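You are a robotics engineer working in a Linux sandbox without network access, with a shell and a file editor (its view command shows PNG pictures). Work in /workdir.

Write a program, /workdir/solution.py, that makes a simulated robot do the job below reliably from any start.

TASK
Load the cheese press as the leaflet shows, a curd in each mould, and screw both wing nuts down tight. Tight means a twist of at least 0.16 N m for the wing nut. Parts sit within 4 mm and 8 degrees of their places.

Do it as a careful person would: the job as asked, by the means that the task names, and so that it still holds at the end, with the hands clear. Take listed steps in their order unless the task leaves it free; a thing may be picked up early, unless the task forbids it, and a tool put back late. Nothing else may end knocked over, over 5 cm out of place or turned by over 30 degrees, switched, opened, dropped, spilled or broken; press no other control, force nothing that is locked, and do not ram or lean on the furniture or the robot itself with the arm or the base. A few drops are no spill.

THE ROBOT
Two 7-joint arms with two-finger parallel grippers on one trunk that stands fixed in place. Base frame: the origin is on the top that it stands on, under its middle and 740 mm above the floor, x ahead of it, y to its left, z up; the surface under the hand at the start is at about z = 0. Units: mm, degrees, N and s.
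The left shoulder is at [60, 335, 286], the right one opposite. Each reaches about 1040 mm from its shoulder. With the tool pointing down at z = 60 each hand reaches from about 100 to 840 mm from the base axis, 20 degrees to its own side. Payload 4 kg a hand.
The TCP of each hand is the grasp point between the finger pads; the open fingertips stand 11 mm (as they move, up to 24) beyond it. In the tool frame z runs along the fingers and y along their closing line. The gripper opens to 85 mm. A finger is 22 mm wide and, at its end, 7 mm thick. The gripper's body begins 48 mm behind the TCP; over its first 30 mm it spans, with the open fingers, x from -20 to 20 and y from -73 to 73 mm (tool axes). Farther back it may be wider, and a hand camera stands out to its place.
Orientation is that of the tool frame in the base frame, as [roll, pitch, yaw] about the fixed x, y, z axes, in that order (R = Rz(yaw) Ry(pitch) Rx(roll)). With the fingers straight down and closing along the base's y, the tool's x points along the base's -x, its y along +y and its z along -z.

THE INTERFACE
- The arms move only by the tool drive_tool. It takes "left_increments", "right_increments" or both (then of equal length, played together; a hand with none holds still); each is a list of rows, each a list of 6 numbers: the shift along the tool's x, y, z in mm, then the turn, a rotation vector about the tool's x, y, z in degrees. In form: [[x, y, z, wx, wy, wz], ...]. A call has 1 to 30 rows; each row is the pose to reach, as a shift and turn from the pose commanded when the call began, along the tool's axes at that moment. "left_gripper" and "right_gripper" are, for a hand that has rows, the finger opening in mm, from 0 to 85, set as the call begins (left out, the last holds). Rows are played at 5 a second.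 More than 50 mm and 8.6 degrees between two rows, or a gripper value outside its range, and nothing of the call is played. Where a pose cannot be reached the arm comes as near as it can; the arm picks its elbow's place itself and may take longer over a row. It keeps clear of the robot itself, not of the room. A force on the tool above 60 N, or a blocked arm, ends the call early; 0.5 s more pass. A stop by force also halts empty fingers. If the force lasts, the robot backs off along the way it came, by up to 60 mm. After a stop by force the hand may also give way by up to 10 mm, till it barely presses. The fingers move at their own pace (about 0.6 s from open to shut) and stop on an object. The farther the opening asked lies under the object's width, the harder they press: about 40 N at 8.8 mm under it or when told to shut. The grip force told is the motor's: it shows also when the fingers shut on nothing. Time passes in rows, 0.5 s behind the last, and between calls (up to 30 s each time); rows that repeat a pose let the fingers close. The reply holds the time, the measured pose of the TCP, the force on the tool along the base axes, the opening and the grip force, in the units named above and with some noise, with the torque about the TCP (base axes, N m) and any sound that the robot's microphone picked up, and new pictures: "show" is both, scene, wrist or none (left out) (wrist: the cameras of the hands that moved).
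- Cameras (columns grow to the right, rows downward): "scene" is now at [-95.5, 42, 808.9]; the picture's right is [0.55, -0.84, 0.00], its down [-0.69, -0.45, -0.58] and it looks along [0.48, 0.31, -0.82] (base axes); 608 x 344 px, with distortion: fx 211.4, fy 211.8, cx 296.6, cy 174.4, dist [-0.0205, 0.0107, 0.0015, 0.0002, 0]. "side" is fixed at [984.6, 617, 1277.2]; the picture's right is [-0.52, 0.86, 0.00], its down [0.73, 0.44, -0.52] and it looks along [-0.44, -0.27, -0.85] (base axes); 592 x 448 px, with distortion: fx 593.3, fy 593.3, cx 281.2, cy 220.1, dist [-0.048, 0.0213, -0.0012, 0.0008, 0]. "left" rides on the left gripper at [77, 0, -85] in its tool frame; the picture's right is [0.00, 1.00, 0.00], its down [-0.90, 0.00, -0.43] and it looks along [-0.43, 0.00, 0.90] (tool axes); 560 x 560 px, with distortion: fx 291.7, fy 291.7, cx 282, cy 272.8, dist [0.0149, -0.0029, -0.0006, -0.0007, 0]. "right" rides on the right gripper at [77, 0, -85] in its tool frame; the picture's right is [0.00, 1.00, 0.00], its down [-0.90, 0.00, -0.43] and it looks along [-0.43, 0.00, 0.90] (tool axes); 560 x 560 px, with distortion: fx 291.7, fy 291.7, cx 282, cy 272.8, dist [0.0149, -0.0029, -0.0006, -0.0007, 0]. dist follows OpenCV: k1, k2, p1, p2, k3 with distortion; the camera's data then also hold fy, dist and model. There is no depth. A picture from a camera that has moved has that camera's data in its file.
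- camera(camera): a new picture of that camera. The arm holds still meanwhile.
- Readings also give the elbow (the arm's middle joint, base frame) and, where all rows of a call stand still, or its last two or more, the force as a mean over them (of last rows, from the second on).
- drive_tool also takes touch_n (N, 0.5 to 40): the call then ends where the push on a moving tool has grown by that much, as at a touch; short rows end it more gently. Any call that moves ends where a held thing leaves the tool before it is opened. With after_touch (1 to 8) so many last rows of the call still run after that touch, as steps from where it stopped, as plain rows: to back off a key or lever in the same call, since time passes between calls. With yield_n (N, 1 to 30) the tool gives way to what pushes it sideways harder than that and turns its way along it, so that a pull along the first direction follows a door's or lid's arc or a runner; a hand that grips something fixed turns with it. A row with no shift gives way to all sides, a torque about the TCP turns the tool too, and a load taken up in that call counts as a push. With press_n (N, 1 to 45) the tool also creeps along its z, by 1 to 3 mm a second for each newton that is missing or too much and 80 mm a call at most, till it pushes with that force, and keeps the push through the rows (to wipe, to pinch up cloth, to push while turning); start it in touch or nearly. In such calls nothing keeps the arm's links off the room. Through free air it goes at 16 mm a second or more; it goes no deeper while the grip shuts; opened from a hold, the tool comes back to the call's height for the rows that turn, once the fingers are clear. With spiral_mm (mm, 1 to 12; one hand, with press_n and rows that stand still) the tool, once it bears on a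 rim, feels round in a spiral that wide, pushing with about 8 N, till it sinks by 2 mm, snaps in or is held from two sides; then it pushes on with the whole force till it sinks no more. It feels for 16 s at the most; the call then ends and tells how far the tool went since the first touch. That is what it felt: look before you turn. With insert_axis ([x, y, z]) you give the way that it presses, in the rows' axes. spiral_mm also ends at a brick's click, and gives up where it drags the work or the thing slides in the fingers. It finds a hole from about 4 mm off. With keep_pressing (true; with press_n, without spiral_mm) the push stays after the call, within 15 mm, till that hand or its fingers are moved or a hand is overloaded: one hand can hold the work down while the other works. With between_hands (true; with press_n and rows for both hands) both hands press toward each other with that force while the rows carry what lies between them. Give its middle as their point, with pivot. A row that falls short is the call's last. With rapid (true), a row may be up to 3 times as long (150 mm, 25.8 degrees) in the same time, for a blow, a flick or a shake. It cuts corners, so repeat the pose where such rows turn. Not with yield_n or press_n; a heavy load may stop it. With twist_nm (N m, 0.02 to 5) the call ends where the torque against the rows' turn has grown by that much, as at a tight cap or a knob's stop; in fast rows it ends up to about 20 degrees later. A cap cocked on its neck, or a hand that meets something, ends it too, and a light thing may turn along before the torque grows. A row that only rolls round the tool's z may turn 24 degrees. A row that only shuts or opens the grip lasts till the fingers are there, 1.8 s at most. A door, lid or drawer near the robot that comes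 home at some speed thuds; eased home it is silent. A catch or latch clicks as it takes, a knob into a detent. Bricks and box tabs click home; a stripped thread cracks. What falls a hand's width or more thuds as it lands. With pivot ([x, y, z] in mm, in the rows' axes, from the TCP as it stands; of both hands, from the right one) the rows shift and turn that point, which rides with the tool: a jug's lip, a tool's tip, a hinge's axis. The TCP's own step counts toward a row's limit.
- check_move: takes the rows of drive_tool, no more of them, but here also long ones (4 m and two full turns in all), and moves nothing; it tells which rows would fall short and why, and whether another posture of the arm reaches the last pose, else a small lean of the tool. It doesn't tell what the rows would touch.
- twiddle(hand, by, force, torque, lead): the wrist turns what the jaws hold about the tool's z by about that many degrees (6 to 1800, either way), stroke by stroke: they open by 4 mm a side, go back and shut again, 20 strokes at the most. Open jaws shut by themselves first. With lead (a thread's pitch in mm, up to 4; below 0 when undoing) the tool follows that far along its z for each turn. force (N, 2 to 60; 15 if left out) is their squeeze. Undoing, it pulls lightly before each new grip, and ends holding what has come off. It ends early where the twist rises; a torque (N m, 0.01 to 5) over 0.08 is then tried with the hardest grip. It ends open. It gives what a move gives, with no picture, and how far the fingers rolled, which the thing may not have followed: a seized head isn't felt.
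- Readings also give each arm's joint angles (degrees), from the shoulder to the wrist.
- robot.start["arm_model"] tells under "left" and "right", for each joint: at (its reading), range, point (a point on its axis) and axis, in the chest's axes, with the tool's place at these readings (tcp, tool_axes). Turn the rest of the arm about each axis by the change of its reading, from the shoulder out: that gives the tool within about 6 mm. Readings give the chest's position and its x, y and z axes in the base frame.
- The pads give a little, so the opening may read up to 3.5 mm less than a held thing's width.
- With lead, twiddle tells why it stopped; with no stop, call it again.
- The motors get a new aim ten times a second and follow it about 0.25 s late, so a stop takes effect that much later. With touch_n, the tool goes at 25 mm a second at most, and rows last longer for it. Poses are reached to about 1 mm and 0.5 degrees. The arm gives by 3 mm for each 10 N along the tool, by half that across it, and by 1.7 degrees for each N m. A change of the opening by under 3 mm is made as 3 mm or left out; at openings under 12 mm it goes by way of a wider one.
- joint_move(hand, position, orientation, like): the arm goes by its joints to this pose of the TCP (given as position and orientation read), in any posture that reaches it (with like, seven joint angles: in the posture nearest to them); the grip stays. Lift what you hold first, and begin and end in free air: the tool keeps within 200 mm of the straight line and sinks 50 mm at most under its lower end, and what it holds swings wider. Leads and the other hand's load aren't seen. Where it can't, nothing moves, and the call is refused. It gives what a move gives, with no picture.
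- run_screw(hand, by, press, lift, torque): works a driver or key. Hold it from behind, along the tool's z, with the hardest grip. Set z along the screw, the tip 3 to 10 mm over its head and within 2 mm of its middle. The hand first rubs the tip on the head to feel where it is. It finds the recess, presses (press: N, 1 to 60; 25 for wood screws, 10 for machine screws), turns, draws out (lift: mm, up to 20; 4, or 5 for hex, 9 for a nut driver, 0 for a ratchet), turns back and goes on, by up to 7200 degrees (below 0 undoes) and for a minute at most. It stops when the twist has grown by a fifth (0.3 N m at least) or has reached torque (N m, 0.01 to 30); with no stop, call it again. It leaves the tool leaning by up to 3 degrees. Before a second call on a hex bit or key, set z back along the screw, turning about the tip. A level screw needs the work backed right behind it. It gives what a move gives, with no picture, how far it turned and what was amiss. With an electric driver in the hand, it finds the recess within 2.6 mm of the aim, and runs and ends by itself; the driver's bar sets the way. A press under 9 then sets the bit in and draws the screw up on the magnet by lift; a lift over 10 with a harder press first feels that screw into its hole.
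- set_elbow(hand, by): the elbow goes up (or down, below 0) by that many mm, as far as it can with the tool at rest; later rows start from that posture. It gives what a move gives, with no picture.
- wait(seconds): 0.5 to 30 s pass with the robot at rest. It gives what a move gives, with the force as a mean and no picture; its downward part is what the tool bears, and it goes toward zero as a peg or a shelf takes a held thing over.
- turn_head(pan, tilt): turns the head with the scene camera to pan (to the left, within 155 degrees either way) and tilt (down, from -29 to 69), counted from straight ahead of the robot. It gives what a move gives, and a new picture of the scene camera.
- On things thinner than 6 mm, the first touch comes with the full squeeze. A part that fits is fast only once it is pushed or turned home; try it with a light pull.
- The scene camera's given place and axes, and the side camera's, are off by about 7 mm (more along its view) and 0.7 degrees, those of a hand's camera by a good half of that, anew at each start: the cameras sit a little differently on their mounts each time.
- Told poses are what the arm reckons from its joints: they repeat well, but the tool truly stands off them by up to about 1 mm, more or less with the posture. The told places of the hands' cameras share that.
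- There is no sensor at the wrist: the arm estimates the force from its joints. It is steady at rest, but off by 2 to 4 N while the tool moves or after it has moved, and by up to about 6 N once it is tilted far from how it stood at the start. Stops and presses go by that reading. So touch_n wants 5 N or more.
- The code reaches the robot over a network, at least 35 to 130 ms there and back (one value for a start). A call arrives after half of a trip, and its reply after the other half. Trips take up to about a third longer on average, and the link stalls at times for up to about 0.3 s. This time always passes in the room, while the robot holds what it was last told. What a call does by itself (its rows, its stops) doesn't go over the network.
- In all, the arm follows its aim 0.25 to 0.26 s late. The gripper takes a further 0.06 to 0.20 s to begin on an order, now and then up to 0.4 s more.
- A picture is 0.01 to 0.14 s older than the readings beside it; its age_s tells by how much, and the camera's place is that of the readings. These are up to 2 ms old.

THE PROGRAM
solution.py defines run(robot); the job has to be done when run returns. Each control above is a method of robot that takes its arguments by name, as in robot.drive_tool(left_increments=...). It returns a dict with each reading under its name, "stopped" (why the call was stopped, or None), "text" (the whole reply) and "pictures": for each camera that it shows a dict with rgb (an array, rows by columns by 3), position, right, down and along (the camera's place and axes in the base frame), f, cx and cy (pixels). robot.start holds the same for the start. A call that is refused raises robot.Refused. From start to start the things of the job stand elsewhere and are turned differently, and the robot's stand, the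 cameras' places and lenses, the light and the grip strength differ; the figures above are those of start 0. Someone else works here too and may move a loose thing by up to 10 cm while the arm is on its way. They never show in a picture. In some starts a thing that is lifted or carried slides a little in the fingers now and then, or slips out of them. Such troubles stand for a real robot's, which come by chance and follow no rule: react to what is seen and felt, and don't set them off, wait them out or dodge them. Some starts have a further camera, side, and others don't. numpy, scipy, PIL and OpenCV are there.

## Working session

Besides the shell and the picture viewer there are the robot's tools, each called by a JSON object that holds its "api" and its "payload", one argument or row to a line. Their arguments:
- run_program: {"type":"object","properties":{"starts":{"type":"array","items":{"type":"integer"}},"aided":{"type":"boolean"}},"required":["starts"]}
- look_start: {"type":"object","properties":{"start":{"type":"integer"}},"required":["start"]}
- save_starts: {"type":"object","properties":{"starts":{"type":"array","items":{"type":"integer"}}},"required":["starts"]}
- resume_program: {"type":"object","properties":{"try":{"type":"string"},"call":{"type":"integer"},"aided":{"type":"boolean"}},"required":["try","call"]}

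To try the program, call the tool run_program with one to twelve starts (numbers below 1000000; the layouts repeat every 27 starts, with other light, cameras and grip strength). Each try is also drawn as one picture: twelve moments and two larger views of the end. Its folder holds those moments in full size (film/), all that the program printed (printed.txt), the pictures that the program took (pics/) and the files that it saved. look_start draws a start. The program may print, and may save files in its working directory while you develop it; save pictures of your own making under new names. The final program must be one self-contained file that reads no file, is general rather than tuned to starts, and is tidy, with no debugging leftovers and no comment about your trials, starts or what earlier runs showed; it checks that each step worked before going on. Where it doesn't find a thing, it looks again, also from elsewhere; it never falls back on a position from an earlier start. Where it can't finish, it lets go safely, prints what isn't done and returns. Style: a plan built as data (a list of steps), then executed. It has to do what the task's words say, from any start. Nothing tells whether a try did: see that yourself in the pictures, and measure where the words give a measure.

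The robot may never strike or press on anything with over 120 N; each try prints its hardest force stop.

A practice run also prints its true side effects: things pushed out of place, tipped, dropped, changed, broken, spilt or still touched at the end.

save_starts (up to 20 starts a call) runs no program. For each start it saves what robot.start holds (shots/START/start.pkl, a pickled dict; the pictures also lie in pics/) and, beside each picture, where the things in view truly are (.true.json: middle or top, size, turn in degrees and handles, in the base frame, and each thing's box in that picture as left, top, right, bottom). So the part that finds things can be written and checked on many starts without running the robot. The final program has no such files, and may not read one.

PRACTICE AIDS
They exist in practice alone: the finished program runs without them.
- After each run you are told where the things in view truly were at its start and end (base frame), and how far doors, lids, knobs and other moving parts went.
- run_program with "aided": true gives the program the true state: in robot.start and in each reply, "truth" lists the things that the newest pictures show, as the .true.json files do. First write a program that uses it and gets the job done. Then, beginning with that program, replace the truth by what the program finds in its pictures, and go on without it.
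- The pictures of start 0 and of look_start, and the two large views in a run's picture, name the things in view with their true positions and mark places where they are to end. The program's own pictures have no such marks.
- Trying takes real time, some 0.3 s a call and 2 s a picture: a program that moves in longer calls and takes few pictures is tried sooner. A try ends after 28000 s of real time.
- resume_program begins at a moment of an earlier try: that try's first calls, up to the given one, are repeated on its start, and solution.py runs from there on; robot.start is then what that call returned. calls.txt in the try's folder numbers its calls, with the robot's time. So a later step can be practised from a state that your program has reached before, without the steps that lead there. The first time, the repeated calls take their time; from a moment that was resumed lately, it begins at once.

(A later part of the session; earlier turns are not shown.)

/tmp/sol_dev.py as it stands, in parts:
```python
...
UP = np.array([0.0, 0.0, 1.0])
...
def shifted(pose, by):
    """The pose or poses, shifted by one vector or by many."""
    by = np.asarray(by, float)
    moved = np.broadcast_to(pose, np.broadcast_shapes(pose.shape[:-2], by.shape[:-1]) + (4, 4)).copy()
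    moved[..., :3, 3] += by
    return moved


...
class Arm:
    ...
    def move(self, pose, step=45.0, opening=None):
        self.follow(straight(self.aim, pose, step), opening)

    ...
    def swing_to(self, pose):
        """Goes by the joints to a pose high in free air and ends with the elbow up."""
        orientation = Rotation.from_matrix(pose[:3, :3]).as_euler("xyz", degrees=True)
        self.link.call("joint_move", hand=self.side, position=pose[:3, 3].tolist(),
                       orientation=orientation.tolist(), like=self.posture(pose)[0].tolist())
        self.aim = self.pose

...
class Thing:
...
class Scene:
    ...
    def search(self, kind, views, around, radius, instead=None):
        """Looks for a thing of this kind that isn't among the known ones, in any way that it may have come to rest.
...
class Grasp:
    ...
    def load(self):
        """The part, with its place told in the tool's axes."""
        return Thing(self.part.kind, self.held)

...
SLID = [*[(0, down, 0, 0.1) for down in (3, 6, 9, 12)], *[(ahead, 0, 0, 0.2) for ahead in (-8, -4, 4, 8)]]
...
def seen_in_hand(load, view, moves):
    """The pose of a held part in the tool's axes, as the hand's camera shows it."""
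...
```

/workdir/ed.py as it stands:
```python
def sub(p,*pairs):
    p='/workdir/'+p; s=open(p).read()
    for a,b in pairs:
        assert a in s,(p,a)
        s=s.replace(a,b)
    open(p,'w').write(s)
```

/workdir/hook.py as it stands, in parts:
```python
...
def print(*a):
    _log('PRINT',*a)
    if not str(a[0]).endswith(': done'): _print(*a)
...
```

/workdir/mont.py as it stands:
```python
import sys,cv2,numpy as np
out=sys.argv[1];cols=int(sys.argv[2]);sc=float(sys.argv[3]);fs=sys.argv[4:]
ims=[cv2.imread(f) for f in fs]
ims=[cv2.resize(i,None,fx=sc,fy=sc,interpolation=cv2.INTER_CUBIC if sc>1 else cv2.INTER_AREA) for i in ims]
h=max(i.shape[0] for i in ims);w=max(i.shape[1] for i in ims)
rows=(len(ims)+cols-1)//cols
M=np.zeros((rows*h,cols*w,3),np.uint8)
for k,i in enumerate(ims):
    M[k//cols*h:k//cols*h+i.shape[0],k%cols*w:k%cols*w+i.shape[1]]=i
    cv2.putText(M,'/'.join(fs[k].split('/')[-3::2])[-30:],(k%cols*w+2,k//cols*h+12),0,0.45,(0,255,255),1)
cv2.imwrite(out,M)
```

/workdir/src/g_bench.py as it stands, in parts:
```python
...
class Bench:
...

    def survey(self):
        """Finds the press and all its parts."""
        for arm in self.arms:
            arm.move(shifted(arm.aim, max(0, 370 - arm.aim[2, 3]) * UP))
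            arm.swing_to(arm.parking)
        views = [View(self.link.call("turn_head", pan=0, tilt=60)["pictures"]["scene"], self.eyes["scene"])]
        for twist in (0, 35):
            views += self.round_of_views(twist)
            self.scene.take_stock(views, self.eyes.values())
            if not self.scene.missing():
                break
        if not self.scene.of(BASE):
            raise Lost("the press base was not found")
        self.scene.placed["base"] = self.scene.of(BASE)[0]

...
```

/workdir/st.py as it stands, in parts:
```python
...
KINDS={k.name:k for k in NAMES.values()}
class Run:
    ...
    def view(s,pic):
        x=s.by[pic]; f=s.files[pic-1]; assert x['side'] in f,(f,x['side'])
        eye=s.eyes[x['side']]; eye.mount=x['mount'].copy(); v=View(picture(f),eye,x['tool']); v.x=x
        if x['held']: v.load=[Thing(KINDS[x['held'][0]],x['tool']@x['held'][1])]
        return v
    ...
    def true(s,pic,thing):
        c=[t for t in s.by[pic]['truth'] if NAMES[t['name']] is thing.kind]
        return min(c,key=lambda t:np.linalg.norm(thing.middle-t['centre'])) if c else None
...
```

{"api": "run_program", "payload": {
  "starts": [2042,2045,183,185,187,189,211,213,215,217],
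  "aided": true
}}

```text
start 2042: the program ran to its end; ended at 1257 s after 745 calls; force stops 0; side effects: none; picture: runs/062_start2042/film.png
truly, at the start (base frame, mm): cheese press base middle [367.0, -173.0, 109.0], turned -79.0 degrees; whey tray middle [184.0, 127.0, 10.0], turned -130.0 degrees; pressing bar middle [324.0, -533.0, 10.0], turned -82.0 degrees; cheese mould middle [426.0, 290.0, 35.0], turned -143.0 degrees; fresh curd middle [399.0, 87.0, 27.0], turned 26.0 degrees; cheese follower middle [201.0, -69.0, 22.0], turned -71.0 degrees; coil spring middle [228.0, -332.0, 20.0], turned 136.0 degrees; thick washer middle [545.0, -153.0, 4.0], turned 160.0 degrees; cheese mould middle [461.0, 183.0, 35.0], turned -166.0 degrees; fresh curd middle [628.0, 103.0, 27.0], turned -66.0 degrees; cheese follower middle [571.0, -227.0, 22.0], turned -171.0 degrees; coil spring middle [203.0, -175.0, 20.0], turned -40.0 degrees; thick washer middle [459.0, -468.0, 4.0], turned 134.0 degrees; wing nut middle [468.0, -642.0, 10.0], turned 70.0 degrees; wing nut middle [153.0, -305.0, 10.0], turned -66.0 degrees; leaflet middle [643.0, -501.0, 133.0], turned -86.0 degrees
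truly, at the end (base frame, mm): cheese press base middle [367.0, -173.0, 109.0], turned -79.0 degrees; whey tray middle [367.0, -172.0, 45.0], turned -79.0 degrees; pressing bar middle [367.0, -173.0, 151.0], turned -79.0 degrees; cheese mould middle [360.0, -132.0, 74.0], turned 177.0 degrees; cheese follower middle [360.0, -132.0, 119.0], turned -58.0 degrees; coil spring middle [387.0, -282.0, 181.0], turned 145.0 degrees; thick washer middle [388.0, -283.0, 205.0], turned 149.0 degrees; cheese mould middle [375.0, -212.0, 74.0], turned 161.0 degrees; fresh curd middle [360.0, -132.0, 70.0], turned -103.0 degrees; cheese follower middle [375.0, -212.0, 119.0], turned -160.0 degrees; coil spring middle [346.0, -62.0, 181.0], turned -15.0 degrees; thick washer middle [345.0, -63.0, 205.0], turned -164.0 degrees; wing nut middle [345.0, -63.0, 221.0], turned -65.0 degrees; wing nut middle [389.0, -283.0, 221.0], turned -95.0 degrees; peg board middle [392.0, -474.0, 12.0], turned -86.0 degrees; leaflet middle [643.0, -501.0, 133.0], turned -86.0 degrees
The press is loaded and both wing nuts are tight.

start 2045: the program ran to its end; ended at 1293 s after 753 calls; force stops 0; side effects: none; picture: runs/062_start2045/film.png
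truly, at the start (base frame, mm): cheese press base middle [315.0, 147.0, 109.0], turned -110.0 degrees; whey tray middle [258.0, 483.0, 10.0], turned 151.0 degrees; pressing bar middle [179.0, -142.0, 10.0], turned -101.0 degrees; cheese mould middle [431.0, 531.0, 35.0], turned -150.0 degrees; fresh curd middle [666.0, 161.0, 27.0], turned 90.0 degrees; cheese follower middle [490.0, 222.0, 22.0], turned -74.0 degrees; coil spring middle [273.0, -323.0, 20.0], turned 87.0 degrees; thick washer middle [275.0, -234.0, 12.0], turned 12.0 degrees; cheese mould middle [428.0, 429.0, 35.0], turned 105.0 degrees; fresh curd middle [350.0, 625.0, 27.0], turned 51.0 degrees; cheese follower middle [509.0, 36.0, 22.0], turned 68.0 degrees; coil spring middle [159.0, 65.0, 20.0], turned 135.0 degrees; thick washer middle [324.0, -270.0, 4.0], turned -111.0 degrees; wing nut middle [92.0, 126.0, 10.0], turned -2.0 degrees; wing nut middle [417.0, 11.0, 10.0], turned 154.0 degrees; slate board middle [538.0, 401.0, 4.0], turned -104.0 degrees
truly, at the end (base frame, mm): cheese press base middle [319.0, 145.0, 109.0], turned -113.0 degrees; whey tray middle [319.0, 145.0, 45.0], turned 67.0 degrees; pressing bar middle [319.0, 146.0, 151.0], turned -113.0 degrees; cheese mould middle [304.0, 108.0, 74.0], turned 136.0 degrees; fresh curd middle [304.0, 107.0, 70.0], turned 59.0 degrees; cheese follower middle [304.0, 108.0, 119.0], turned -108.0 degrees; coil spring middle [363.0, 248.0, 181.0], turned 136.0 degrees; thick washer middle [274.0, 43.0, 205.0], turned 28.0 degrees; cheese mould middle [334.0, 182.0, 74.0], turned -55.0 degrees; fresh curd middle [334.0, 183.0, 70.0], turned -31.0 degrees; cheese follower middle [334.0, 183.0, 119.0], turned 71.0 degrees; coil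 spring middle [275.0, 42.0, 181.0], turned 119.0 degrees; thick washer middle [363.0, 248.0, 205.0], turned -63.0 degrees; wing nut middle [363.0, 248.0, 221.0], turned 53.0 degrees; wing nut middle [274.0, 43.0, 221.0], turned 120.0 degrees; leaflet middle [493.0, -269.0, 133.0], turned -106.0 degrees
fit the first mould: stopped in row 7 (left hand): the held thing left the tool; the commanded pose is now the measured one
fit the second mould: it lies otherwise than was thought
The press is loaded and both wing nuts are tight.

start 183: the program ran to its end; ended at 1274 s after 769 calls; force stops 0; side effects: none; picture: runs/062_start183/film.png
truly, at the start (base frame, mm): cheese press base middle [493.0, 189.0, 109.0], turned 7.0 degrees; whey tray middle [245.0, 504.0, 10.0], turned -177.0 degrees; pressing bar middle [145.0, -127.0, 10.0], turned -64.0 degrees; cheese mould middle [361.0, 713.0, 35.0], turned -21.0 degrees; fresh curd middle [254.0, 646.0, 27.0], turned -173.0 degrees; cheese follower middle [174.0, 148.0, 22.0], turned 101.0 degrees; coil spring middle [398.0, -317.0, 20.0], turned 159.0 degrees; thick washer middle [430.0, -54.0, 4.0], turned -95.0 degrees; cheese mould middle [602.0, 476.0, 35.0], turned -176.0 degrees; fresh curd middle [394.0, 367.0, 27.0], turned 117.0 degrees; cheese follower middle [294.0, 303.0, 22.0], turned 76.0 degrees; coil spring middle [452.0, 23.0, 20.0], turned 96.0 degrees; thick washer middle [422.0, -191.0, 4.0], turned -151.0 degrees; wing nut middle [257.0, 87.0, 10.0], turned 102.0 degrees; wing nut middle [494.0, -158.0, 10.0], turned 57.0 degrees; peg board middle [353.0, -132.0, 12.0], turned -90.0 degrees
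truly, at the end (base frame, mm): cheese press base middle [491.0, 189.0, 109.0], turned 4.0 degrees; whey tray middle [492.0, 189.0, 45.0], turned -175.0 degrees; pressing bar middle [492.0, 189.0, 151.0], turned 4.0 degrees; cheese mould middle [531.0, 194.0, 74.0], turned -89.0 degrees; fresh curd middle [530.0, 194.0, 70.0], turned 104.0 degrees; cheese follower middle [531.0, 194.0, 119.0], turned 42.0 degrees; coil spring middle [602.0, 198.0, 181.0], turned -152.0 degrees; thick washer middle [380.0, 181.0, 205.0], turned -94.0 degrees; cheese mould middle [452.0, 186.0, 74.0], turned 143.0 degrees; fresh curd middle [452.0, 186.0, 70.0], turned 80.0 degrees; cheese follower middle [452.0, 186.0, 119.0], turned 58.0 degrees; coil spring middle [380.0, 181.0, 181.0], turned 101.0 degrees; thick washer middle [603.0, 198.0, 205.0], turned -122.0 degrees; wing nut middle [380.0, 180.0, 221.0], turned -52.0 degrees; wing nut middle [603.0, 198.0, 221.0], turned 59.0 degrees; slate board middle [494.0, 473.0, 4.0], turned -90.0 degrees
The press is loaded and both wing nuts are tight.

start 185: the program ran to its end; ended at 1458 s after 867 calls; force stops 0; side effects: none; picture: runs/062_start185/film.png
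truly, at the start (base frame, mm): cheese press base middle [257.0, -141.0, 109.0], turned -68.0 degrees; whey tray middle [221.0, 122.0, 10.0], turned 46.0 degrees; pressing bar middle [247.0, -472.0, 10.0], turned -100.0 degrees; cheese mould middle [329.0, 363.0, 35.0], turned -68.0 degrees; fresh curd middle [560.0, 92.0, 27.0], turned 179.0 degrees; cheese follower middle [551.0, 207.0, 22.0], turned -118.0 degrees; coil spring middle [479.0, -320.0, 20.0], turned -81.0 degrees; thick washer middle [440.0, -248.0, 4.0], turned -150.0 degrees; cheese mould middle [247.0, 323.0, 35.0], turned 175.0 degrees; fresh curd middle [478.0, -81.0, 27.0], turned -83.0 degrees; cheese follower middle [591.0, -55.0, 22.0], turned 135.0 degrees; coil spring middle [316.0, -324.0, 20.0], turned 149.0 degrees; thick washer middle [508.0, -588.0, 4.0], turned 39.0 degrees; wing nut middle [458.0, -375.0, 10.0], turned 17.0 degrees; wing nut middle [477.0, -484.0, 10.0], turned -53.0 degrees; peg board middle [397.0, -451.0, 12.0], turned -81.0 degrees
truly, at the end (base frame, mm): cheese press base middle [257.0, -141.0, 109.0], turned -68.0 degrees; whey tray middle [258.0, -141.0, 45.0], turned 112.0 degrees; pressing bar middle [257.0, -139.0, 151.0], turned -68.0 degrees; cheese mould middle [274.0, -177.0, 74.0], turned -79.0 degrees; fresh curd middle [244.0, -104.0, 70.0], turned -171.0 degrees; cheese follower middle [244.0, -103.0, 119.0], turned -175.0 degrees; coil spring middle [299.0, -244.0, 181.0], turned -67.0 degrees; thick washer middle [299.0, -245.0, 205.0], turned -153.0 degrees; cheese mould middle [243.0, -103.0, 74.0], turned -161.0 degrees; fresh curd middle [275.0, -177.0, 70.0], turned -105.0 degrees; cheese follower middle [274.0, -177.0, 119.0],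 turned 105.0 degrees; coil spring middle [215.0, -37.0, 181.0], turned -156.0 degrees; thick washer middle [216.0, -36.0, 205.0], turned 135.0 degrees; wing nut middle [299.0, -245.0, 221.0], turned 95.0 degrees; wing nut middle [216.0, -37.0, 221.0], turned 5.0 degrees; peg board middle [397.0, -451.0, 12.0], turned -81.0 degrees
fit the second mould: it would not go in
fit the first wing nut: stopped in row 10 (right hand): the held thing left the tool; the commanded pose is now the measured one
The press is loaded and both wing nuts are tight.

start 187: the program ran to its end; ended at 1372 s after 847 calls; force stops 0; side effects: none; picture: runs/062_start187/film.png
truly, at the start (base frame, mm): cheese press base middle [316.0, 83.0, 109.0], turned 16.0 degrees; whey tray middle [215.0, 314.0, 10.0], turned -53.0 degrees; pressing bar middle [312.0, -327.0, 10.0], turned -81.0 degrees; cheese mould middle [255.0, 549.0, 35.0], turned -79.0 degrees; fresh curd middle [489.0, 396.0, 27.0], turned 135.0 degrees; cheese follower middle [504.0, 258.0, 22.0], turned -109.0 degrees; coil spring middle [456.0, -6.0, 20.0], turned 90.0 degrees; thick washer middle [400.0, -175.0, 4.0], turned 117.0 degrees; cheese mould middle [37.0, 154.0, 35.0], turned -27.0 degrees; fresh curd middle [374.0, 466.0, 27.0], turned 145.0 degrees; cheese follower middle [96.0, -41.0, 22.0], turned 96.0 degrees; coil spring middle [216.0, -53.0, 20.0], turned 133.0 degrees; thick washer middle [459.0, -307.0, 4.0], turned 63.0 degrees; wing nut middle [568.0, 31.0, 10.0], turned -156.0 degrees; wing nut middle [67.0, -187.0, 10.0], turned 42.0 degrees; slate board middle [364.0, 333.0, 4.0], turned -75.0 degrees
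truly, at the end (base frame, mm): cheese press base middle [316.0, 84.0, 109.0], turned 16.0 degrees; whey tray middle [317.0, 84.0, 45.0], turned 16.0 degrees; pressing bar middle [317.0, 85.0, 151.0], turned 16.0 degrees; cheese mould middle [356.0, 96.0, 74.0], turned -169.0 degrees; fresh curd middle [357.0, 96.0, 70.0], turned 79.0 degrees; cheese follower middle [356.0, 96.0, 119.0], turned -138.0 degrees; coil spring middle [425.0, 116.0, 181.0], turned 106.0 degrees; thick washer middle [208.0, 53.0, 205.0], turned 106.0 degrees; cheese mould middle [279.0, 73.0, 74.0], turned -34.0 degrees; fresh curd middle [279.0, 72.0, 70.0], turned 67.0 degrees; cheese follower middle [279.0, 73.0, 119.0], turned 134.0 degrees; coil spring middle [210.0, 53.0, 181.0], turned 132.0 degrees; thick washer middle [423.0, 116.0, 205.0], turned 107.0 degrees; wing nut middle [209.0, 53.0, 221.0], turned -171.0 degrees; wing nut middle [424.0, 116.0, 221.0], turned -141.0 degrees; slate board middle [364.0, 333.0, 4.0], turned -75.0 degrees
fit the first curd: it slipped out of the fingers
The press is loaded and both wing nuts are tight.

start 189: the program ran to its end; ended at 1230 s after 745 calls; force stops 0; side effects: none; picture: runs/062_start189/film.png
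truly, at the start (base frame, mm): cheese press base middle [289.0, 248.0, 109.0], turned -82.0 degrees; whey tray middle [184.0, 608.0, 10.0], turned 105.0 degrees; pressing bar middle [280.0, -46.0, 10.0], turned -79.0 degrees; cheese mould middle [161.0, 226.0, 35.0], turned -164.0 degrees; fresh curd middle [296.0, 631.0, 27.0], turned -3.0 degrees; cheese follower middle [558.0, 432.0, 22.0], turned -135.0 degrees; coil spring middle [374.0, 78.0, 20.0], turned 10.0 degrees; thick washer middle [429.0, 92.0, 4.0], turned 111.0 degrees; cheese mould middle [371.0, 733.0, 35.0], turned 138.0 degrees; fresh curd middle [581.0, 591.0, 27.0], turned -85.0 degrees; cheese follower middle [447.0, 259.0, 22.0], turned 43.0 degrees; coil spring middle [381.0, 343.0, 20.0], turned -25.0 degrees; thick washer middle [120.0, 140.0, 4.0], turned 52.0 degrees; wing nut middle [108.0, 36.0, 10.0], turned -127.0 degrees; wing nut middle [374.0, -210.0, 10.0], turned 133.0 degrees; slate board middle [408.0, 560.0, 4.0], turned -81.0 degrees
truly, at the end (base frame, mm): cheese press base middle [291.0, 248.0, 109.0], turned -82.0 degrees; whey tray middle [291.0, 248.0, 45.0], turned -82.0 degrees; pressing bar middle [292.0, 248.0, 151.0], turned -82.0 degrees; cheese mould middle [285.0, 288.0, 74.0], turned -170.0 degrees; fresh curd middle [286.0, 289.0, 70.0], turned -64.0 degrees; cheese follower middle [297.0, 210.0, 119.0], turned -175.0 degrees; coil spring middle [306.0, 137.0, 181.0], turned 19.0 degrees; thick washer middle [306.0, 136.0, 205.0], turned 147.0 degrees; cheese mould middle [297.0, 210.0, 74.0], turned 70.0 degrees; fresh curd middle [297.0, 209.0, 70.0], turned -138.0 degrees; cheese follower middle [285.0, 288.0, 119.0], turned 55.0 degrees; coil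 spring middle [277.0, 358.0, 181.0], turned -25.0 degrees; thick washer middle [276.0, 359.0, 205.0], turned 12.0 degrees; wing nut middle [276.0, 359.0, 221.0], turned -98.0 degrees; wing nut middle [306.0, 137.0, 221.0], turned 131.0 degrees; slate board middle [408.0, 560.0, 4.0], turned -81.0 degrees
fit the first washer: it slipped out of the fingers
The press is loaded and both wing nuts are tight.

start 211: the program ran to its end; ended at 1430 s after 841 calls; force stops 0; side effects: none; picture: runs/062_start211/film.png
truly, at the start (base frame, mm): cheese press base middle [248.0, -103.0, 109.0], turned -83.0 degrees; whey tray middle [212.0, 154.0, 10.0], turned -168.0 degrees; pressing bar middle [324.0, -476.0, 10.0], turned 99.0 degrees; cheese mould middle [237.0, 276.0, 35.0], turned 148.0 degrees; fresh curd middle [478.0, 322.0, 27.0], turned -73.0 degrees; cheese follower middle [489.0, 55.0, 22.0], turned -165.0 degrees; coil spring middle [413.0, -163.0, 20.0], turned 122.0 degrees; thick washer middle [413.0, -396.0, 12.0], turned 148.0 degrees; cheese mould middle [364.0, 352.0, 35.0], turned 84.0 degrees; fresh curd middle [580.0, 136.0, 27.0], turned -60.0 degrees; cheese follower middle [412.0, -11.0, 22.0], turned 68.0 degrees; coil spring middle [509.0, -571.0, 20.0], turned 86.0 degrees; thick washer middle [366.0, -284.0, 4.0], turned 71.0 degrees; wing nut middle [488.0, -229.0, 10.0], turned -111.0 degrees; wing nut middle [210.0, -341.0, 10.0], turned 54.0 degrees; slate board middle [438.0, 184.0, 4.0], turned -79.0 degrees
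truly, at the end (base frame, mm): cheese press base middle [247.0, -102.0, 109.0], turned -83.0 degrees; whey tray middle [246.0, -103.0, 45.0], turned -83.0 degrees; pressing bar middle [247.0, -102.0, 151.0], turned 97.0 degrees; cheese mould middle [243.0, -63.0, 74.0], turned 123.0 degrees; cheese follower middle [242.0, -63.0, 119.0], turned -151.0 degrees; coil spring middle [260.0, -214.0, 181.0], turned 105.0 degrees; thick washer middle [234.0, 9.0, 205.0], turned -138.0 degrees; cheese mould middle [252.0, -142.0, 74.0], turned 35.0 degrees; fresh curd middle [252.0, -141.0, 70.0], turned -111.0 degrees; cheese follower middle [252.0, -142.0, 119.0], turned 43.0 degrees; coil spring middle [234.0, 8.0, 181.0], turned 165.0 degrees; thick washer middle [260.0, -214.0, 205.0], turned 63.0 degrees; wing nut middle [260.0, -213.0, 221.0], turned -80.0 degrees; wing nut middle [234.0, 9.0, 221.0], turned 10.0 degrees; peg board middle [402.0, -429.0, 12.0], turned -70.0 degrees
fit the tray: stopped in row 7 (right hand): the held thing left the tool; the commanded pose is now the measured one
fit the second curd: the fingers did not get the right hold of it
fit the second curd: stopped in row 13 (left hand): the held thing left the tool; the commanded pose is now the measured one
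fit the second spring: stopped in row 5 (right hand): the held thing left the tool; the commanded pose is now the measured one
fit the first wing nut: it slipped out of the fingers
The press is loaded and both wing nuts are tight.

start 213: the program ran to its end; ended at 9 s after 3 calls; force stops 0; side effects: none; picture: runs/062_start213/film.png
truly, at the start (base frame, mm): cheese press base middle [276.0, -172.0, 109.0], turned -93.0 degrees; whey tray middle [126.0, 150.0, 10.0], turned -134.0 degrees; pressing bar middle [71.0, -440.0, 10.0], turned -15.0 degrees; cheese mould middle [438.0, 332.0, 35.0], turned -179.0 degrees; fresh curd middle [465.0, -21.0, 35.0], turned 133.0 degrees; cheese follower middle [28.0, -126.0, 22.0], turned 51.0 degrees; coil spring middle [323.0, -511.0, 28.0], turned -34.0 degrees; thick washer middle [413.0, -490.0, 4.0], turned 96.0 degrees; cheese mould middle [301.0, 42.0, 35.0], turned 124.0 degrees; fresh curd middle [407.0, -122.0, 27.0], turned 8.0 degrees; cheese follower middle [544.0, -134.0, 22.0], turned -117.0 degrees; coil spring middle [387.0, -353.0, 20.0], turned -85.0 degrees; thick washer middle [392.0, -584.0, 4.0], turned 66.0 degrees; wing nut middle [102.0, -195.0, 10.0], turned -53.0 degrees; wing nut middle [389.0, -251.0, 10.0], turned -70.0 degrees; leaflet middle [543.0, -462.0, 133.0], turned -90.0 degrees
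truly, at the end (base frame, mm): cheese press base middle [276.0, -172.0, 109.0], turned -93.0 degrees; whey tray middle [126.0, 150.0, 10.0], turned -134.0 degrees; pressing bar middle [71.0, -440.0, 10.0], turned -15.0 degrees; cheese mould middle [438.0, 332.0, 35.0], turned -179.0 degrees; fresh curd middle [465.0, -21.0, 35.0], turned 133.0 degrees; cheese follower middle [28.0, -126.0, 22.0], turned 51.0 degrees; coil spring middle [323.0, -511.0, 28.0], turned -34.0 degrees; thick washer middle [413.0, -490.0, 4.0], turned 96.0 degrees; cheese mould middle [301.0, 42.0, 35.0], turned 124.0 degrees; fresh curd middle [407.0, -122.0, 27.0], turned 8.0 degrees; cheese follower middle [544.0, -134.0, 22.0], turned -117.0 degrees; coil spring middle [387.0, -353.0, 20.0], turned -85.0 degrees; thick washer middle [392.0, -584.0, 4.0], turned 66.0 degrees; wing nut middle [102.0, -195.0, 10.0], turned -53.0 degrees; wing nut middle [389.0, -251.0, 10.0], turned -70.0 degrees; leaflet middle [543.0, -462.0, 133.0], turned -90.0 degrees
Stopped: the left arm fell short by 10 mm. Not done: fit the tray, fit the first mould, fit the second mould, fit the first curd, fit the second curd, fit the first follower, fit the second follower, fit the bar, fit the first spring, fit the second spring, fit the first washer, fit the second washer, fit the first wing nut, tighten the first wing nut, fit the second wing nut, tighten the second wing nut.

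start 215: the program ran to its end; ended at 1232 s after 759 calls; force stops 0; side effects: none; picture: runs/062_start215/film.png
truly, at the start (base frame, mm): cheese press base middle [349.0, -248.0, 109.0], turned 166.0 degrees; whey tray middle [125.0, -188.0, 10.0], turned -124.0 degrees; pressing bar middle [655.0, -411.0, 10.0], turned -35.0 degrees; cheese mould middle [107.0, 83.0, 35.0], turned 39.0 degrees; fresh curd middle [74.0, 204.0, 27.0], turned 42.0 degrees; cheese follower middle [361.0, 216.0, 22.0], turned -63.0 degrees; coil spring middle [586.0, -156.0, 20.0], turned -42.0 degrees; thick washer middle [828.0, -341.0, 4.0], turned -164.0 degrees; cheese mould middle [531.0, 39.0, 35.0], turned 98.0 degrees; fresh curd middle [18.0, -113.0, 27.0], turned 41.0 degrees; cheese follower middle [430.0, -8.0, 22.0], turned 126.0 degrees; coil spring middle [638.0, -153.0, 20.0], turned 132.0 degrees; thick washer middle [686.0, -179.0, 4.0], turned 124.0 degrees; wing nut middle [380.0, -70.0, 10.0], turned 144.0 degrees; wing nut middle [571.0, -429.0, 10.0], turned -118.0 degrees; peg board middle [667.0, -320.0, 12.0], turned -35.0 degrees
truly, at the end (base frame, mm): cheese press base middle [350.0, -248.0, 109.0], turned 167.0 degrees; whey tray middle [350.0, -247.0, 45.0], turned -13.0 degrees; pressing bar middle [349.0, -247.0, 151.0], turned -14.0 degrees; cheese mould middle [312.0, -237.0, 74.0], turned -19.0 degrees; fresh curd middle [390.0, -256.0, 70.0], turned -51.0 degrees; cheese follower middle [312.0, -237.0, 119.0], turned -106.0 degrees; coil spring middle [457.0, -273.0, 181.0], turned -52.0 degrees; thick washer middle [240.0, -222.0, 205.0], turned -93.0 degrees; cheese mould middle [390.0, -256.0, 74.0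], turned 73.0 degrees; fresh curd middle [313.0, -237.0, 70.0], turned 72.0 degrees; cheese follower middle [390.0, -256.0, 119.0], turned 97.0 degrees; coil spring middle [242.0, -221.0, 181.0], turned 150.0 degrees; thick washer middle [458.0, -274.0, 205.0], turned 86.0 degrees; wing nut middle [458.0, -274.0, 221.0], turned 81.0 degrees; wing nut middle [241.0, -222.0, 221.0], turned 0.0 degrees
The press is loaded and both wing nuts are tight.

start 217: the program ran to its end; ended at 1436 s after 837 calls; force stops 0; side effects: none; picture: runs/062_start217/film.png
truly, at the start (base frame, mm): cheese press base middle [315.0, -86.0, 109.0], turned -99.0 degrees; whey tray middle [134.0, 163.0, 10.0], turned -109.0 degrees; pressing bar middle [225.0, -404.0, 10.0], turned -99.0 degrees; cheese mould middle [285.0, 444.0, 35.0], turned 37.0 degrees; fresh curd middle [413.0, 177.0, 27.0], turned -156.0 degrees; cheese follower middle [406.0, 434.0, 22.0], turned -20.0 degrees; coil spring middle [358.0, -315.0, 20.0], turned -121.0 degrees; thick washer middle [148.0, -190.0, 4.0], turned -13.0 degrees; cheese mould middle [456.0, -1.0, 35.0], turned 14.0 degrees; fresh curd middle [531.0, -89.0, 27.0], turned 27.0 degrees; cheese follower middle [613.0, 6.0, 22.0], turned 99.0 degrees; coil spring middle [276.0, -525.0, 9.0], turned -29.0 degrees; thick washer middle [162.0, -258.0, 4.0], turned 13.0 degrees; wing nut middle [419.0, -305.0, 10.0], turned -133.0 degrees; wing nut middle [419.0, -221.0, 10.0], turned -111.0 degrees; leaflet middle [562.0, -422.0, 133.0], turned -98.0 degrees
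truly, at the end (base frame, mm): cheese press base middle [314.0, -86.0, 109.0], turned -100.0 degrees; whey tray middle [313.0, -85.0, 45.0], turned -99.0 degrees; pressing bar middle [313.0, -85.0, 151.0], turned -100.0 degrees; cheese mould middle [319.0, -45.0, 74.0], turned -54.0 degrees; fresh curd middle [318.0, -45.0, 70.0], turned -167.0 degrees; cheese follower middle [319.0, -45.0, 119.0], turned -96.0 degrees; coil spring middle [294.0, -195.0, 181.0], turned -111.0 degrees; thick washer middle [294.0, -196.0, 205.0], turned -4.0 degrees; cheese mould middle [308.0, -124.0, 74.0], turned -7.0 degrees; fresh curd middle [308.0, -123.0, 70.0], turned 5.0 degrees; cheese follower middle [308.0, -124.0, 119.0], turned 69.0 degrees; coil spring middle [331.0, 25.0, 181.0], turned 116.0 degrees; thick washer middle [332.0, 25.0, 205.0], turned 42.0 degrees; wing nut middle [332.0, 25.0, 221.0], turned -56.0 degrees; wing nut middle [295.0, -196.0, 221.0], turned -86.0 degrees; peg board middle [300.0, -387.0, 12.0], turned -98.0 degrees
fit the first wing nut: the wing nut is not where it was
The press is loaded and both wing nuts are tight.
```

```bash
cd /workdir; cat runs/062_start213/log.txt | cut -c1-200; python3 - <<'E'
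import pickle,glob,numpy as np
for t in pickle.load(open('runs/062_start213/trail.pkl','rb')): print({k:v for k,v in t.items() if k.startswith('left') or k in('name','time','right_position','stopped')})
P=[]
for f in glob.glob('shots/*/start.pkl'):
    s=pickle.load(open(f,'rb')); P.append([*s['left_position'],*s['right_position'],np.linalg.norm(np.subtract(s['left_position'],s['right_position']))])
P=np.array(P); print(len(P)); print(np.percentile(P,[0,5,50,95,100],axis=0).round())
E
python3 mont.py /tmp/m.png 2 1 runs/062_start213/pics/000_scene.png runs/062_start213/film/$(ls runs/062_start213/film | tail -1)
```

```text
[1 p0 1s] PRINT Stopped: the left arm fell short by 10 mm. Not done: fit the tray, fit the first mould, fit the second mould, fit the first curd, fit the second curd, fit the first follower, fit the s
[3 p0 9s] END cpu 0.24
{'name': 'drive_tool', 'stopped': None, 'time': 1.2, 'left_position': [537.9, -75.0, 360.2], 'left_orientation': [180.0, 0.1, 179.9], 'left_ft_force': [-2.1, -0.8, 2.0], 'left_wrist_torque': [0.15, -0.24, 0.03], 'left_gripper_width': 85.1, 'left_grasp_force': 0.0, 'left_joint angles': [40.2, 56.4, 0.6, 5.0, -0.5, 118.6, 140.0], 'left_elbow': [331.0, 108.1, 519.0], 'left hand out of reach, approached as far as the arm can': 'row 2 (row 2: joint 6 at its end (1 is at the shoulder); short by 10.0 mm and 0.0 degrees)', 'right_position': [475.2, -583.1, 254.8], "left joints allow a turn about the tool's z of": [30.0, -310.0]}
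{'name': 'drive_tool', 'stopped': None, 'time': 2.4, 'left_position': [537.6, -75.1, 359.3], 'left_orientation': [180.0, 0.0, 179.9], 'left_ft_force': [-2.0, -0.9, 1.9], 'left_mean force': [-2.03, -0.89, 1.93], 'left_wrist_torque': [0.16, -0.24, 0.03], 'left_gripper_width': 85.1, 'left_grasp_force': 0.0, 'left_joint angles': [40.2, 56.4, 0.6, 5.0, -0.5, 118.6, 140.0], 'left_elbow': [331.0, 108.1, 519.0], 'right_position': [475.1, -583.1, 254.7], "left joints allow a turn about the tool's z of": [30.0, -310.0]}
{'name': 'joint_move', 'stopped': None, 'time': 8.7, 'left_position': [279.4, 549.6, 349.6], 'left_orientation': [179.9, -0.1, 14.8], 'left_ft_force': [-0.2, -0.8, 0.7], 'left_wrist_torque': [0.13, -0.02, 0.05], 'left_gripper_width': 85.1, 'left_grasp_force': 0.2, 'left_joint angles': [-37.4, -0.3, 8.0, 99.0, -0.1, 81.3, 30.6], 'left_elbow': [55.0, 332.8, 707.0], 'right_position': [475.2, -583.1, 254.7]}
127
[[ 361.  -89.  256.  265. -760.  231.  299.]
 [ 368.  -27.  264.  369. -474.  255.  343.]
 [ 447.  194.  325.  411. -174.  306.  440.]
 [ 539.  614.  362.  506.   52.  353.  575.]
 [ 543.  628.  363.  546.   74.  363.  809.]]
```

View /tmp/m.png

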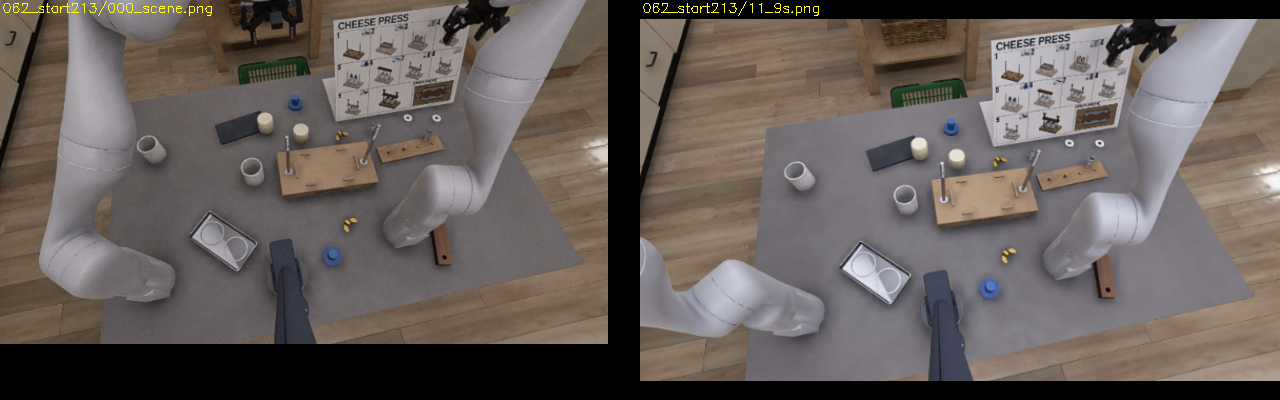

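{"api": "save_starts", "payload": {
  "starts": [213]
}}

```text
shots/213: start.pkl, pics/000_scene.true.json, pics/000_right.true.json, pics/000_left.true.json, pics/000_side.true.json
```

```bash
cd /workdir && python3 - <<'E'
from ed import sub
sub('src/g_bench.py',
("""    def survey(self):
        \"\"\"Finds the press and all its parts.\"\"\"
        for arm in self.arms:
            arm.move(shifted(arm.aim, max(0, 370 - arm.aim[2, 3]) * UP))
            arm.swing_to(arm.parking)
""","""    def clear_the_view(self):
        \"\"\"Takes both hands up and to their parking places. One that cannot get there is first drawn in a little.\"\"\"
        waiting = list(self.arms)
        for inward, arm in product((0, 0.1, 0.1, 0.1), self.arms):
            if arm in waiting:
                with suppress(Trouble):
                    place = arm.aim[:3, 3]
                    arm.move(shifted(arm.aim, [*(inward * (arm.shoulder - place))[:2], max(0, 370 - place[2])]))
                    arm.swing_to(arm.parking)
                    waiting.remove(arm)

    def survey(self):
        \"\"\"Finds the press and all its parts.\"\"\"
        self.clear_the_view()
"""))
E
awk '/=====/{on=($0 ~ /mould/)} on' runs/062_start185/log.txt | cut -c1-135 | tr -s ' ' | head -70
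```

```text
[90 p30 162s] ===== fit the first mould
[90 p30 162s] plan left [329.1 362.2 35. ] tilt 0 hl [ 53.7 -12. ] final hl [ 43.4 -12. ] 1.23
[96 p31 174s] refine mould 0.91 [0.4 0.2 0. ] tilt 0.00 err [ 0.5 -0.6 -0. ] ttilt 0
[98 p32 176s] refine mould 0.91 [-0. -0.2 0. ] tilt 0.00 err [ 0.4 -0.7 0. ] ttilt 0
[107 p32 185s] picked w 58.00 F 19.60 strain 5.30
[113 p33 195s] hold 0.74 0.72 0.75 0.00 d [-0.7 0.3 0.1] rot [-0. 0.4 -0. ] err [ 0.1 -0.8 0.2] ttilt 0
[113 p33 195s] press True 0.78/1.33 0.84/1.46 0.82/0.82 whey tray d [-0.5 -0.4] err [-0.2 -0.6 -0. ] ttilt 0 dyaw -0.3
[118 p33 202s] lower {'slowly': 10} 0.00 F [0.2, 0.8, 2.6]
[120 p33 210s] lower {'slowly': 5} 0.00 F [0.6, 0.2, 2.3]
[124 p34 214s] press True 0.70/1.38 0.79/1.36 press base d [-0. 0.5] err [-0.3 -0.2 0. ] ttilt 0 dyaw -0.3
[124 p34 214s] seated 1 0.79 [1.1 0.2 0. ] err [-0.4 -1. -0. ] ttilt 0
[124 p34 214s] ===== fit the second mould
[124 p34 214s] plan right [247.1 322.4 35. ] tilt 0 hl [142.9 12. ] final hl [143.9 12. ] 0.70
[135 p35 242s] refine mould 0.91 [0.3 0.1 0. ] tilt 0.00 err [ 0.4 -0.5 -0. ] ttilt 0
[137 p36 243s] refine mould 0.92 [-0.2 0.4 0. ] tilt 0.00 err [ 0.2 -0.1 0. ] ttilt 0
[146 p36 253s] picked w 58.00 F 19.20 strain 26.50
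[152 p37 262s] hold 0.18 0.22 0.21 0.00 d [-0.1 -0.2 -0. ] rot [-0. -0. 0.] err [-0. 0.1 21.1] ttilt 0
[152 p37 262s] press True 0.89/2.46 0.88/2.47 0.91/0.91 whey tray d [0.7 0.4] err [ 0.5 -0.7 -0. ] ttilt 0 dyaw -0.1
[153 p37 264s] stop stopped in row 5 (right hand): the force on the tool changed by as muc z [350.2, 124.9]
[154 p37 265s] stop stopped in row 3 (right hand): the force on the tool changed by as muc z [350.2, 124.7]
[154 p37 265s] lower {} 9.63 F [2.3, -0.2, -0.5]
[155 p37 267s] stop stopped in row 3 (right hand): the force on the tool changed by as muc z [350.2, 124.7]
[155 p37 267s] lower {'slowly': 10} 21.13 F [0.9, -0.1, 1.7]
[157 p37 274s] stop stopped in row 3 (right hand): the force on the tool changed by as muc z [350.2, 124.5]
[157 p37 274s] lower {'slowly': 5} 20.93 F [0.8, 0.5, -0.2]
[159 p37 282s] stop stopped in row 3 (right hand): the force on the tool changed by as muc z [350.2, 124.1]
[159 p37 282s] lower {'slowly': 5} 20.53 F [1.0, -1.2, 0.2]
[159 p37 282s] OFFER failed
[161 p38 283s] hold 0.18 0.23 0.21 0.52 d [-3.6 0. -1.5] rot [ -0. -11.9 0. ] err [ 3.5 -2.6 19.4] ttilt 0
[161 p38 283s] press True 0.91/2.44 0.90/2.46 0.90/0.90 whey tray d [-0.4 0.4] err [ 0.1 -0.2 -0. ] ttilt 0 dyaw -0.1
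[163 p39 284s] hold 0.55 0.59 0.35 0.33 d [0.1 0. 0. ] rot [-0. 0. 0.] err [ 6.3 -4.7 17.9] ttilt 12
[163 p39 284s] press True 0.88/2.28 0.88/2.27 0.87/0.87 whey tray d [ 0.3 -0.1] err [ 0.4 -0.3 -0. ] ttilt 0 dyaw 0.1
[164 p39 286s] stop stopped in row 4 (right hand): the force on the tool changed by as muc z [350.2, 127.3]
[165 p39 287s] stop stopped in row 3 (right hand): the force on the tool changed by as muc z [350.2, 126.0]
[165 p39 287s] lower {} 11.73 F [1.6, -0.2, -0.2]
[166 p39 289s] stop stopped in row 4 (right hand): the force on the tool changed by as muc z [350.2, 125.9]
[166 p39 289s] lower {'slowly': 10} 23.13 F [1.5, 0.3, 0.8]
[168 p39 296s] stop stopped in row 3 (right hand): the force on the tool changed by as muc z [350.2, 125.2]
[168 p39 296s] lower {'slowly': 5} 22.43 F [2.9, -0.3, 0.4]
[170 p39 304s] stop stopped in row 4 (right hand): the force on the tool changed by as muc z [350.2, 123.4]
[170 p39 304s] lower {'slowly': 5} 20.63 F [3.6, -0.8, 0.2]
[170 p39 304s] OFFER failed
[172 p40 305s] hold 0.32 0.37 0.28 0.32 d [ 0.3 -0. 0.2] rot [-0. -0.3 0. ] err [ 4.1 -3.1 16.7] ttilt 7
[172 p40 305s] press True 0.85/2.09 0.85/2.11 0.85/0.85 whey tray d [-0.1 0.6] err [ 0.2 -0.7 -0. ] ttilt 0 dyaw 0.0
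[173 p40 308s] stop stopped in row 7 (right hand): the force on the tool changed by as muc z [350.2, 123.6]
[174 p40 309s] stop stopped in row 3 (right hand): the force on the tool changed by as muc z [350.2, 123.2]
[174 p40 309s] lower {} 8.95 F [1.1, 0.3, -0.1]
[175 p40 310s] stop stopped in row 4 (right hand): the force on the tool changed by as muc z [350.2, 123.2]
[175 p40 310s] lower {'slowly': 10} 20.45 F [2.8, 2.2, -0.2]
[177 p40 318s] stop stopped in row 3 (right hand): the force on the tool changed by as muc z [350.2, 122.8]
[177 p40 318s] lower {'slowly': 5} 20.05 F [2.5, 0.4, -0.4]
[179 p40 325s] stop stopped in row 3 (right hand): the force on the tool changed by as muc z [350.2, 120.2]
[179 p40 325s] lower {'slowly': 5} 17.45 F [1.9, -0.7, 1.4]
[179 p40 325s] OFFER failed
[181 p41 327s] hold 0.26 0.41 0.13 0.44 d [1.4 0.1 0.6] rot [-0. 3.5 0. ] err [-1. 1.1 14.8] ttilt 1
[181 p41 327s] press True 0.86/2.04 0.86/2.05 0.86/0.86 whey tray d [-0.5 -0.2] err [ 0.8 0. -0. ] ttilt 0 dyaw -0.2
[183 p42 328s] hold 0.31 0.53 0.21 0.33 d [-3.8 0.1 10.1] rot [ 0. -0.3 0. ] err [-1.3 1.2 4.3] ttilt 5
[183 p42 328s] press True 0.88/2.18 0.88/2.18 0.88/0.88 whey tray d [0.1 0.3] err [ 0.8 0.3 -0. ] ttilt 0 dyaw -0.2
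[185 p43 329s] hold 0.44 0.66 0.48 0.56 d [-1.1 0.2 3. ] rot [ 0. 0.1 -0. ] err [-1.9 1.5 1. ] ttilt 4
[185 p43 329s] press True 0.88/2.22 0.88/2.22 0.88/0.88 whey tray d [-0.1 -0.2] err [ 0.8 0.1 -0. ] ttilt 0 dyaw -0.2
[191 p43 337s] stop stopped in row 7 (right hand): the force on the tool changed by as muc z [350.2, 123.0]
[192 p43 338s] stop stopped in row 3 (right hand): the force on the tool changed by as muc z [350.2, 122.9]
[192 p43 338s] lower {'slowly': 10} 5.95 F [1.8, -1.9, 2.5]
[194 p43 346s] stop stopped in row 4 (right hand): the force on the tool changed by as muc z [350.2, 122.0]
[194 p43 346s] lower {'slowly': 5} 5.05 F [-0.3, 0.1, 1.2]
[196 p43 353s] stop stopped in row 3 (right hand): the force on the tool changed by as muc z [350.2, 121.8]
[196 p43 353s] lower {'slowly': 5} 4.85 F [2.5, 0.0, 1.1]
[196 p43 353s] OFFER failed
[202 p43 364s] stop stopped in row 7 (right hand): the force on the tool changed by as muc z [350.2, 82.7]
[212 p45 377s] press True 0.92/2.54 0.92/2.55 press base d [ 0.9 -0.3] err [0.4 0.2 0. ] ttilt 0 dyaw -0.0
```

```bash
cd /workdir && cat > ih4.py <<'E'
from st import *
FAR=[(0,d,0,0.2) for d in (16,20,24)]
n=0
for run in sorted(glob.glob(f'runs/{sys.argv[1]}*/states.pkl')):
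    try: R=Run(run[:-11])
    except Exception as e: continue
    for x in R.S:
        if x['by'][0]!='take_aim' or 'spring' in x['held'][0]: continue
        v=R.view(x['pic']); load=Thing(KINDS[x['held'][0]],x['held'][1]); n+=1
        base=seen_in_hand(load,v,[]); far=seen_in_hand(load,v,FAR); t=R.true(x['pic'],Thing(load.kind,v.tool@base))
        err=lambda p:(Thing(load.kind,v.tool@p).middle-t['centre']).round(1)
        if t and not np.allclose(base,far):
            a,b=seen_in_hand(load,v,SLID),seen_in_hand(load,v,SLID+FAR)
            if not np.allclose(a,b): print(run[5:-11],x['pic'],load.kind.name,err(base),err(a),err(b),flush=True)
print(n)
E
(python3 ih4.py '06[2]' > /tmp/a.txt; python3 ih4.py '039' >> /tmp/a.txt) & sleep 2; python3 ih4.py '04[56]' > /tmp/b.txt; wait; cat /tmp/a.txt /tmp/b.txt
```

```text
062_start185 37 mould [-0.   0.1 21.1] [-0.   0.1 21.1] [0.1 0.4 1. ]
062_start185 38 mould [ 0.5 -0.3 18.7] [ 0.6 -0.2  2.3] [ 0.7 -0.1 -0.3]
062_start185 40 mould [ 4.1 -3.1 16.7] [ 4.5 -3.2  2.6] [ 4.4 -3.3 -4.1]
136
139
279
```

```bash
cd /workdir && cat > near.py <<'E'
"""near misses in the logs of a batch"""
import glob,re,sys,numpy as np
for f in sorted(glob.glob(f'runs/{sys.argv[1]}*/log.txt')):
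    out=[]; step=''
    L=open(f).read().split('\n')
    for i,l in enumerate(L):
        p=re.match(r'\[\d+ (p\d+)',l); p=p and p[1]
        if '=====' in l: step=l.split('===== ')[1].replace('the ','').replace('first ','1').replace('second ','2').replace('fit ','')
        e=re.search(r'err \[([^\]]*)\]',l); e=np.array(e[1].split(),float) if e else None
        if ' hold ' in l and e is not None and (np.hypot(*e[:2])>2.6 or abs(e[2])>5): out.append(f'{p} {step} hold{e}')
        if ' press ' in l and ('False' in l or e is not None and np.hypot(*e[:2])>2): out.append(f'{p} {step} press{"False" in l and "F" or ""}{e}')
        if ' refine ' in l and e is not None and np.linalg.norm(e)>2.5: out.append(f'{p} {step} refine{e}')
        if ' seated ' in l and float(l.split(' seated ')[1].split()[0])>1: out.append(f'{p} {step} seated'+' '.join(l.split(' seated')[1].split()[1:2]))
        if 'OFFER' in l: out.append(f'{p} {step} OFFER')
        if ' check ' in l: out.append(f'{p} {step} check')
        if ' search ' in l: out.append(f'{p} {step} search'+l.split(' search ')[1].split('(')[0][-7:]+''.join(re.findall(r'err \[[^\]]*\]',l)))
    print(f[9:-8],re.sub(' +',' ','; '.join(out))[:900])
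E
python3 near.py 062
```

```text
start183 p47 1follower press[-0.9 2.2 -0. ]
start185 p37 2mould hold[-0. 0.1 21.1]; p37 2mould OFFER; p38 2mould hold[ 3.5 -2.6 19.4]; p39 2mould hold[ 6.3 -4.7 17.9]; p39 2mould OFFER; p40 2mould hold[ 4.1 -3.1 16.7]; p40 2mould OFFER; p41 2mould hold[-1. 1.1 14.8]; p43 2mould OFFER; p94 1wing nut search 3 160 err [0.1 0.6 0.9]
start187 p23 tray OFFER; p39 1curd search 3 160 err [ 0.9 -0.7 0.9]
start189 p69 1washer search 2 160 err [0.7 0.9 0.5]
start2042 p41 1curd press[2. 0.3 0. ]; p60 bar press[1.9 1.3 0. ]; p61 bar press[2. 1.5 0. ]; p62 bar press[2. 1.5 0. ]; p85 1wing nut press[2.1 0.6 0. ]; p94 2wing nut press[1.7 1.4 0. ]
start2045 p28 1mould search 3 160 err [ 0.7 -1.5 0.8]; p83 1wing nut refine[ 0.8 -3.5 -0.4]; p84 1wing nut refine[ 0.9 -3.4 -0.4]
start211 p29 tray search 3 160 err [-0.3 0.2 -0.5]; p52 2curd search 3 160 err [1.5 0.5 1.7]; p57 2curd search 3 160 err [ 1.7 -0.1 1.6]; p60 2curd hold[-2.5 2.4 -3.6]; p61 2curd hold[-2.2 2.4 -2.8]; p85 2spring search 3 160 err [ 1.6 -0.3 -1.2]; p102 1wing nut search 3 160 err [ 0.9 0.9 -1.3]
start213 
start215 p82 2wing nut press[1.7 1.1 0. ]
start217 p53 2follower press[-2.2 -1.4 -0. ]; p80 1wing nut refine[-49.8 -42.4 -0.4]; p82 1wing nut search 2 160 err [0.4 0.3 0.2]
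```

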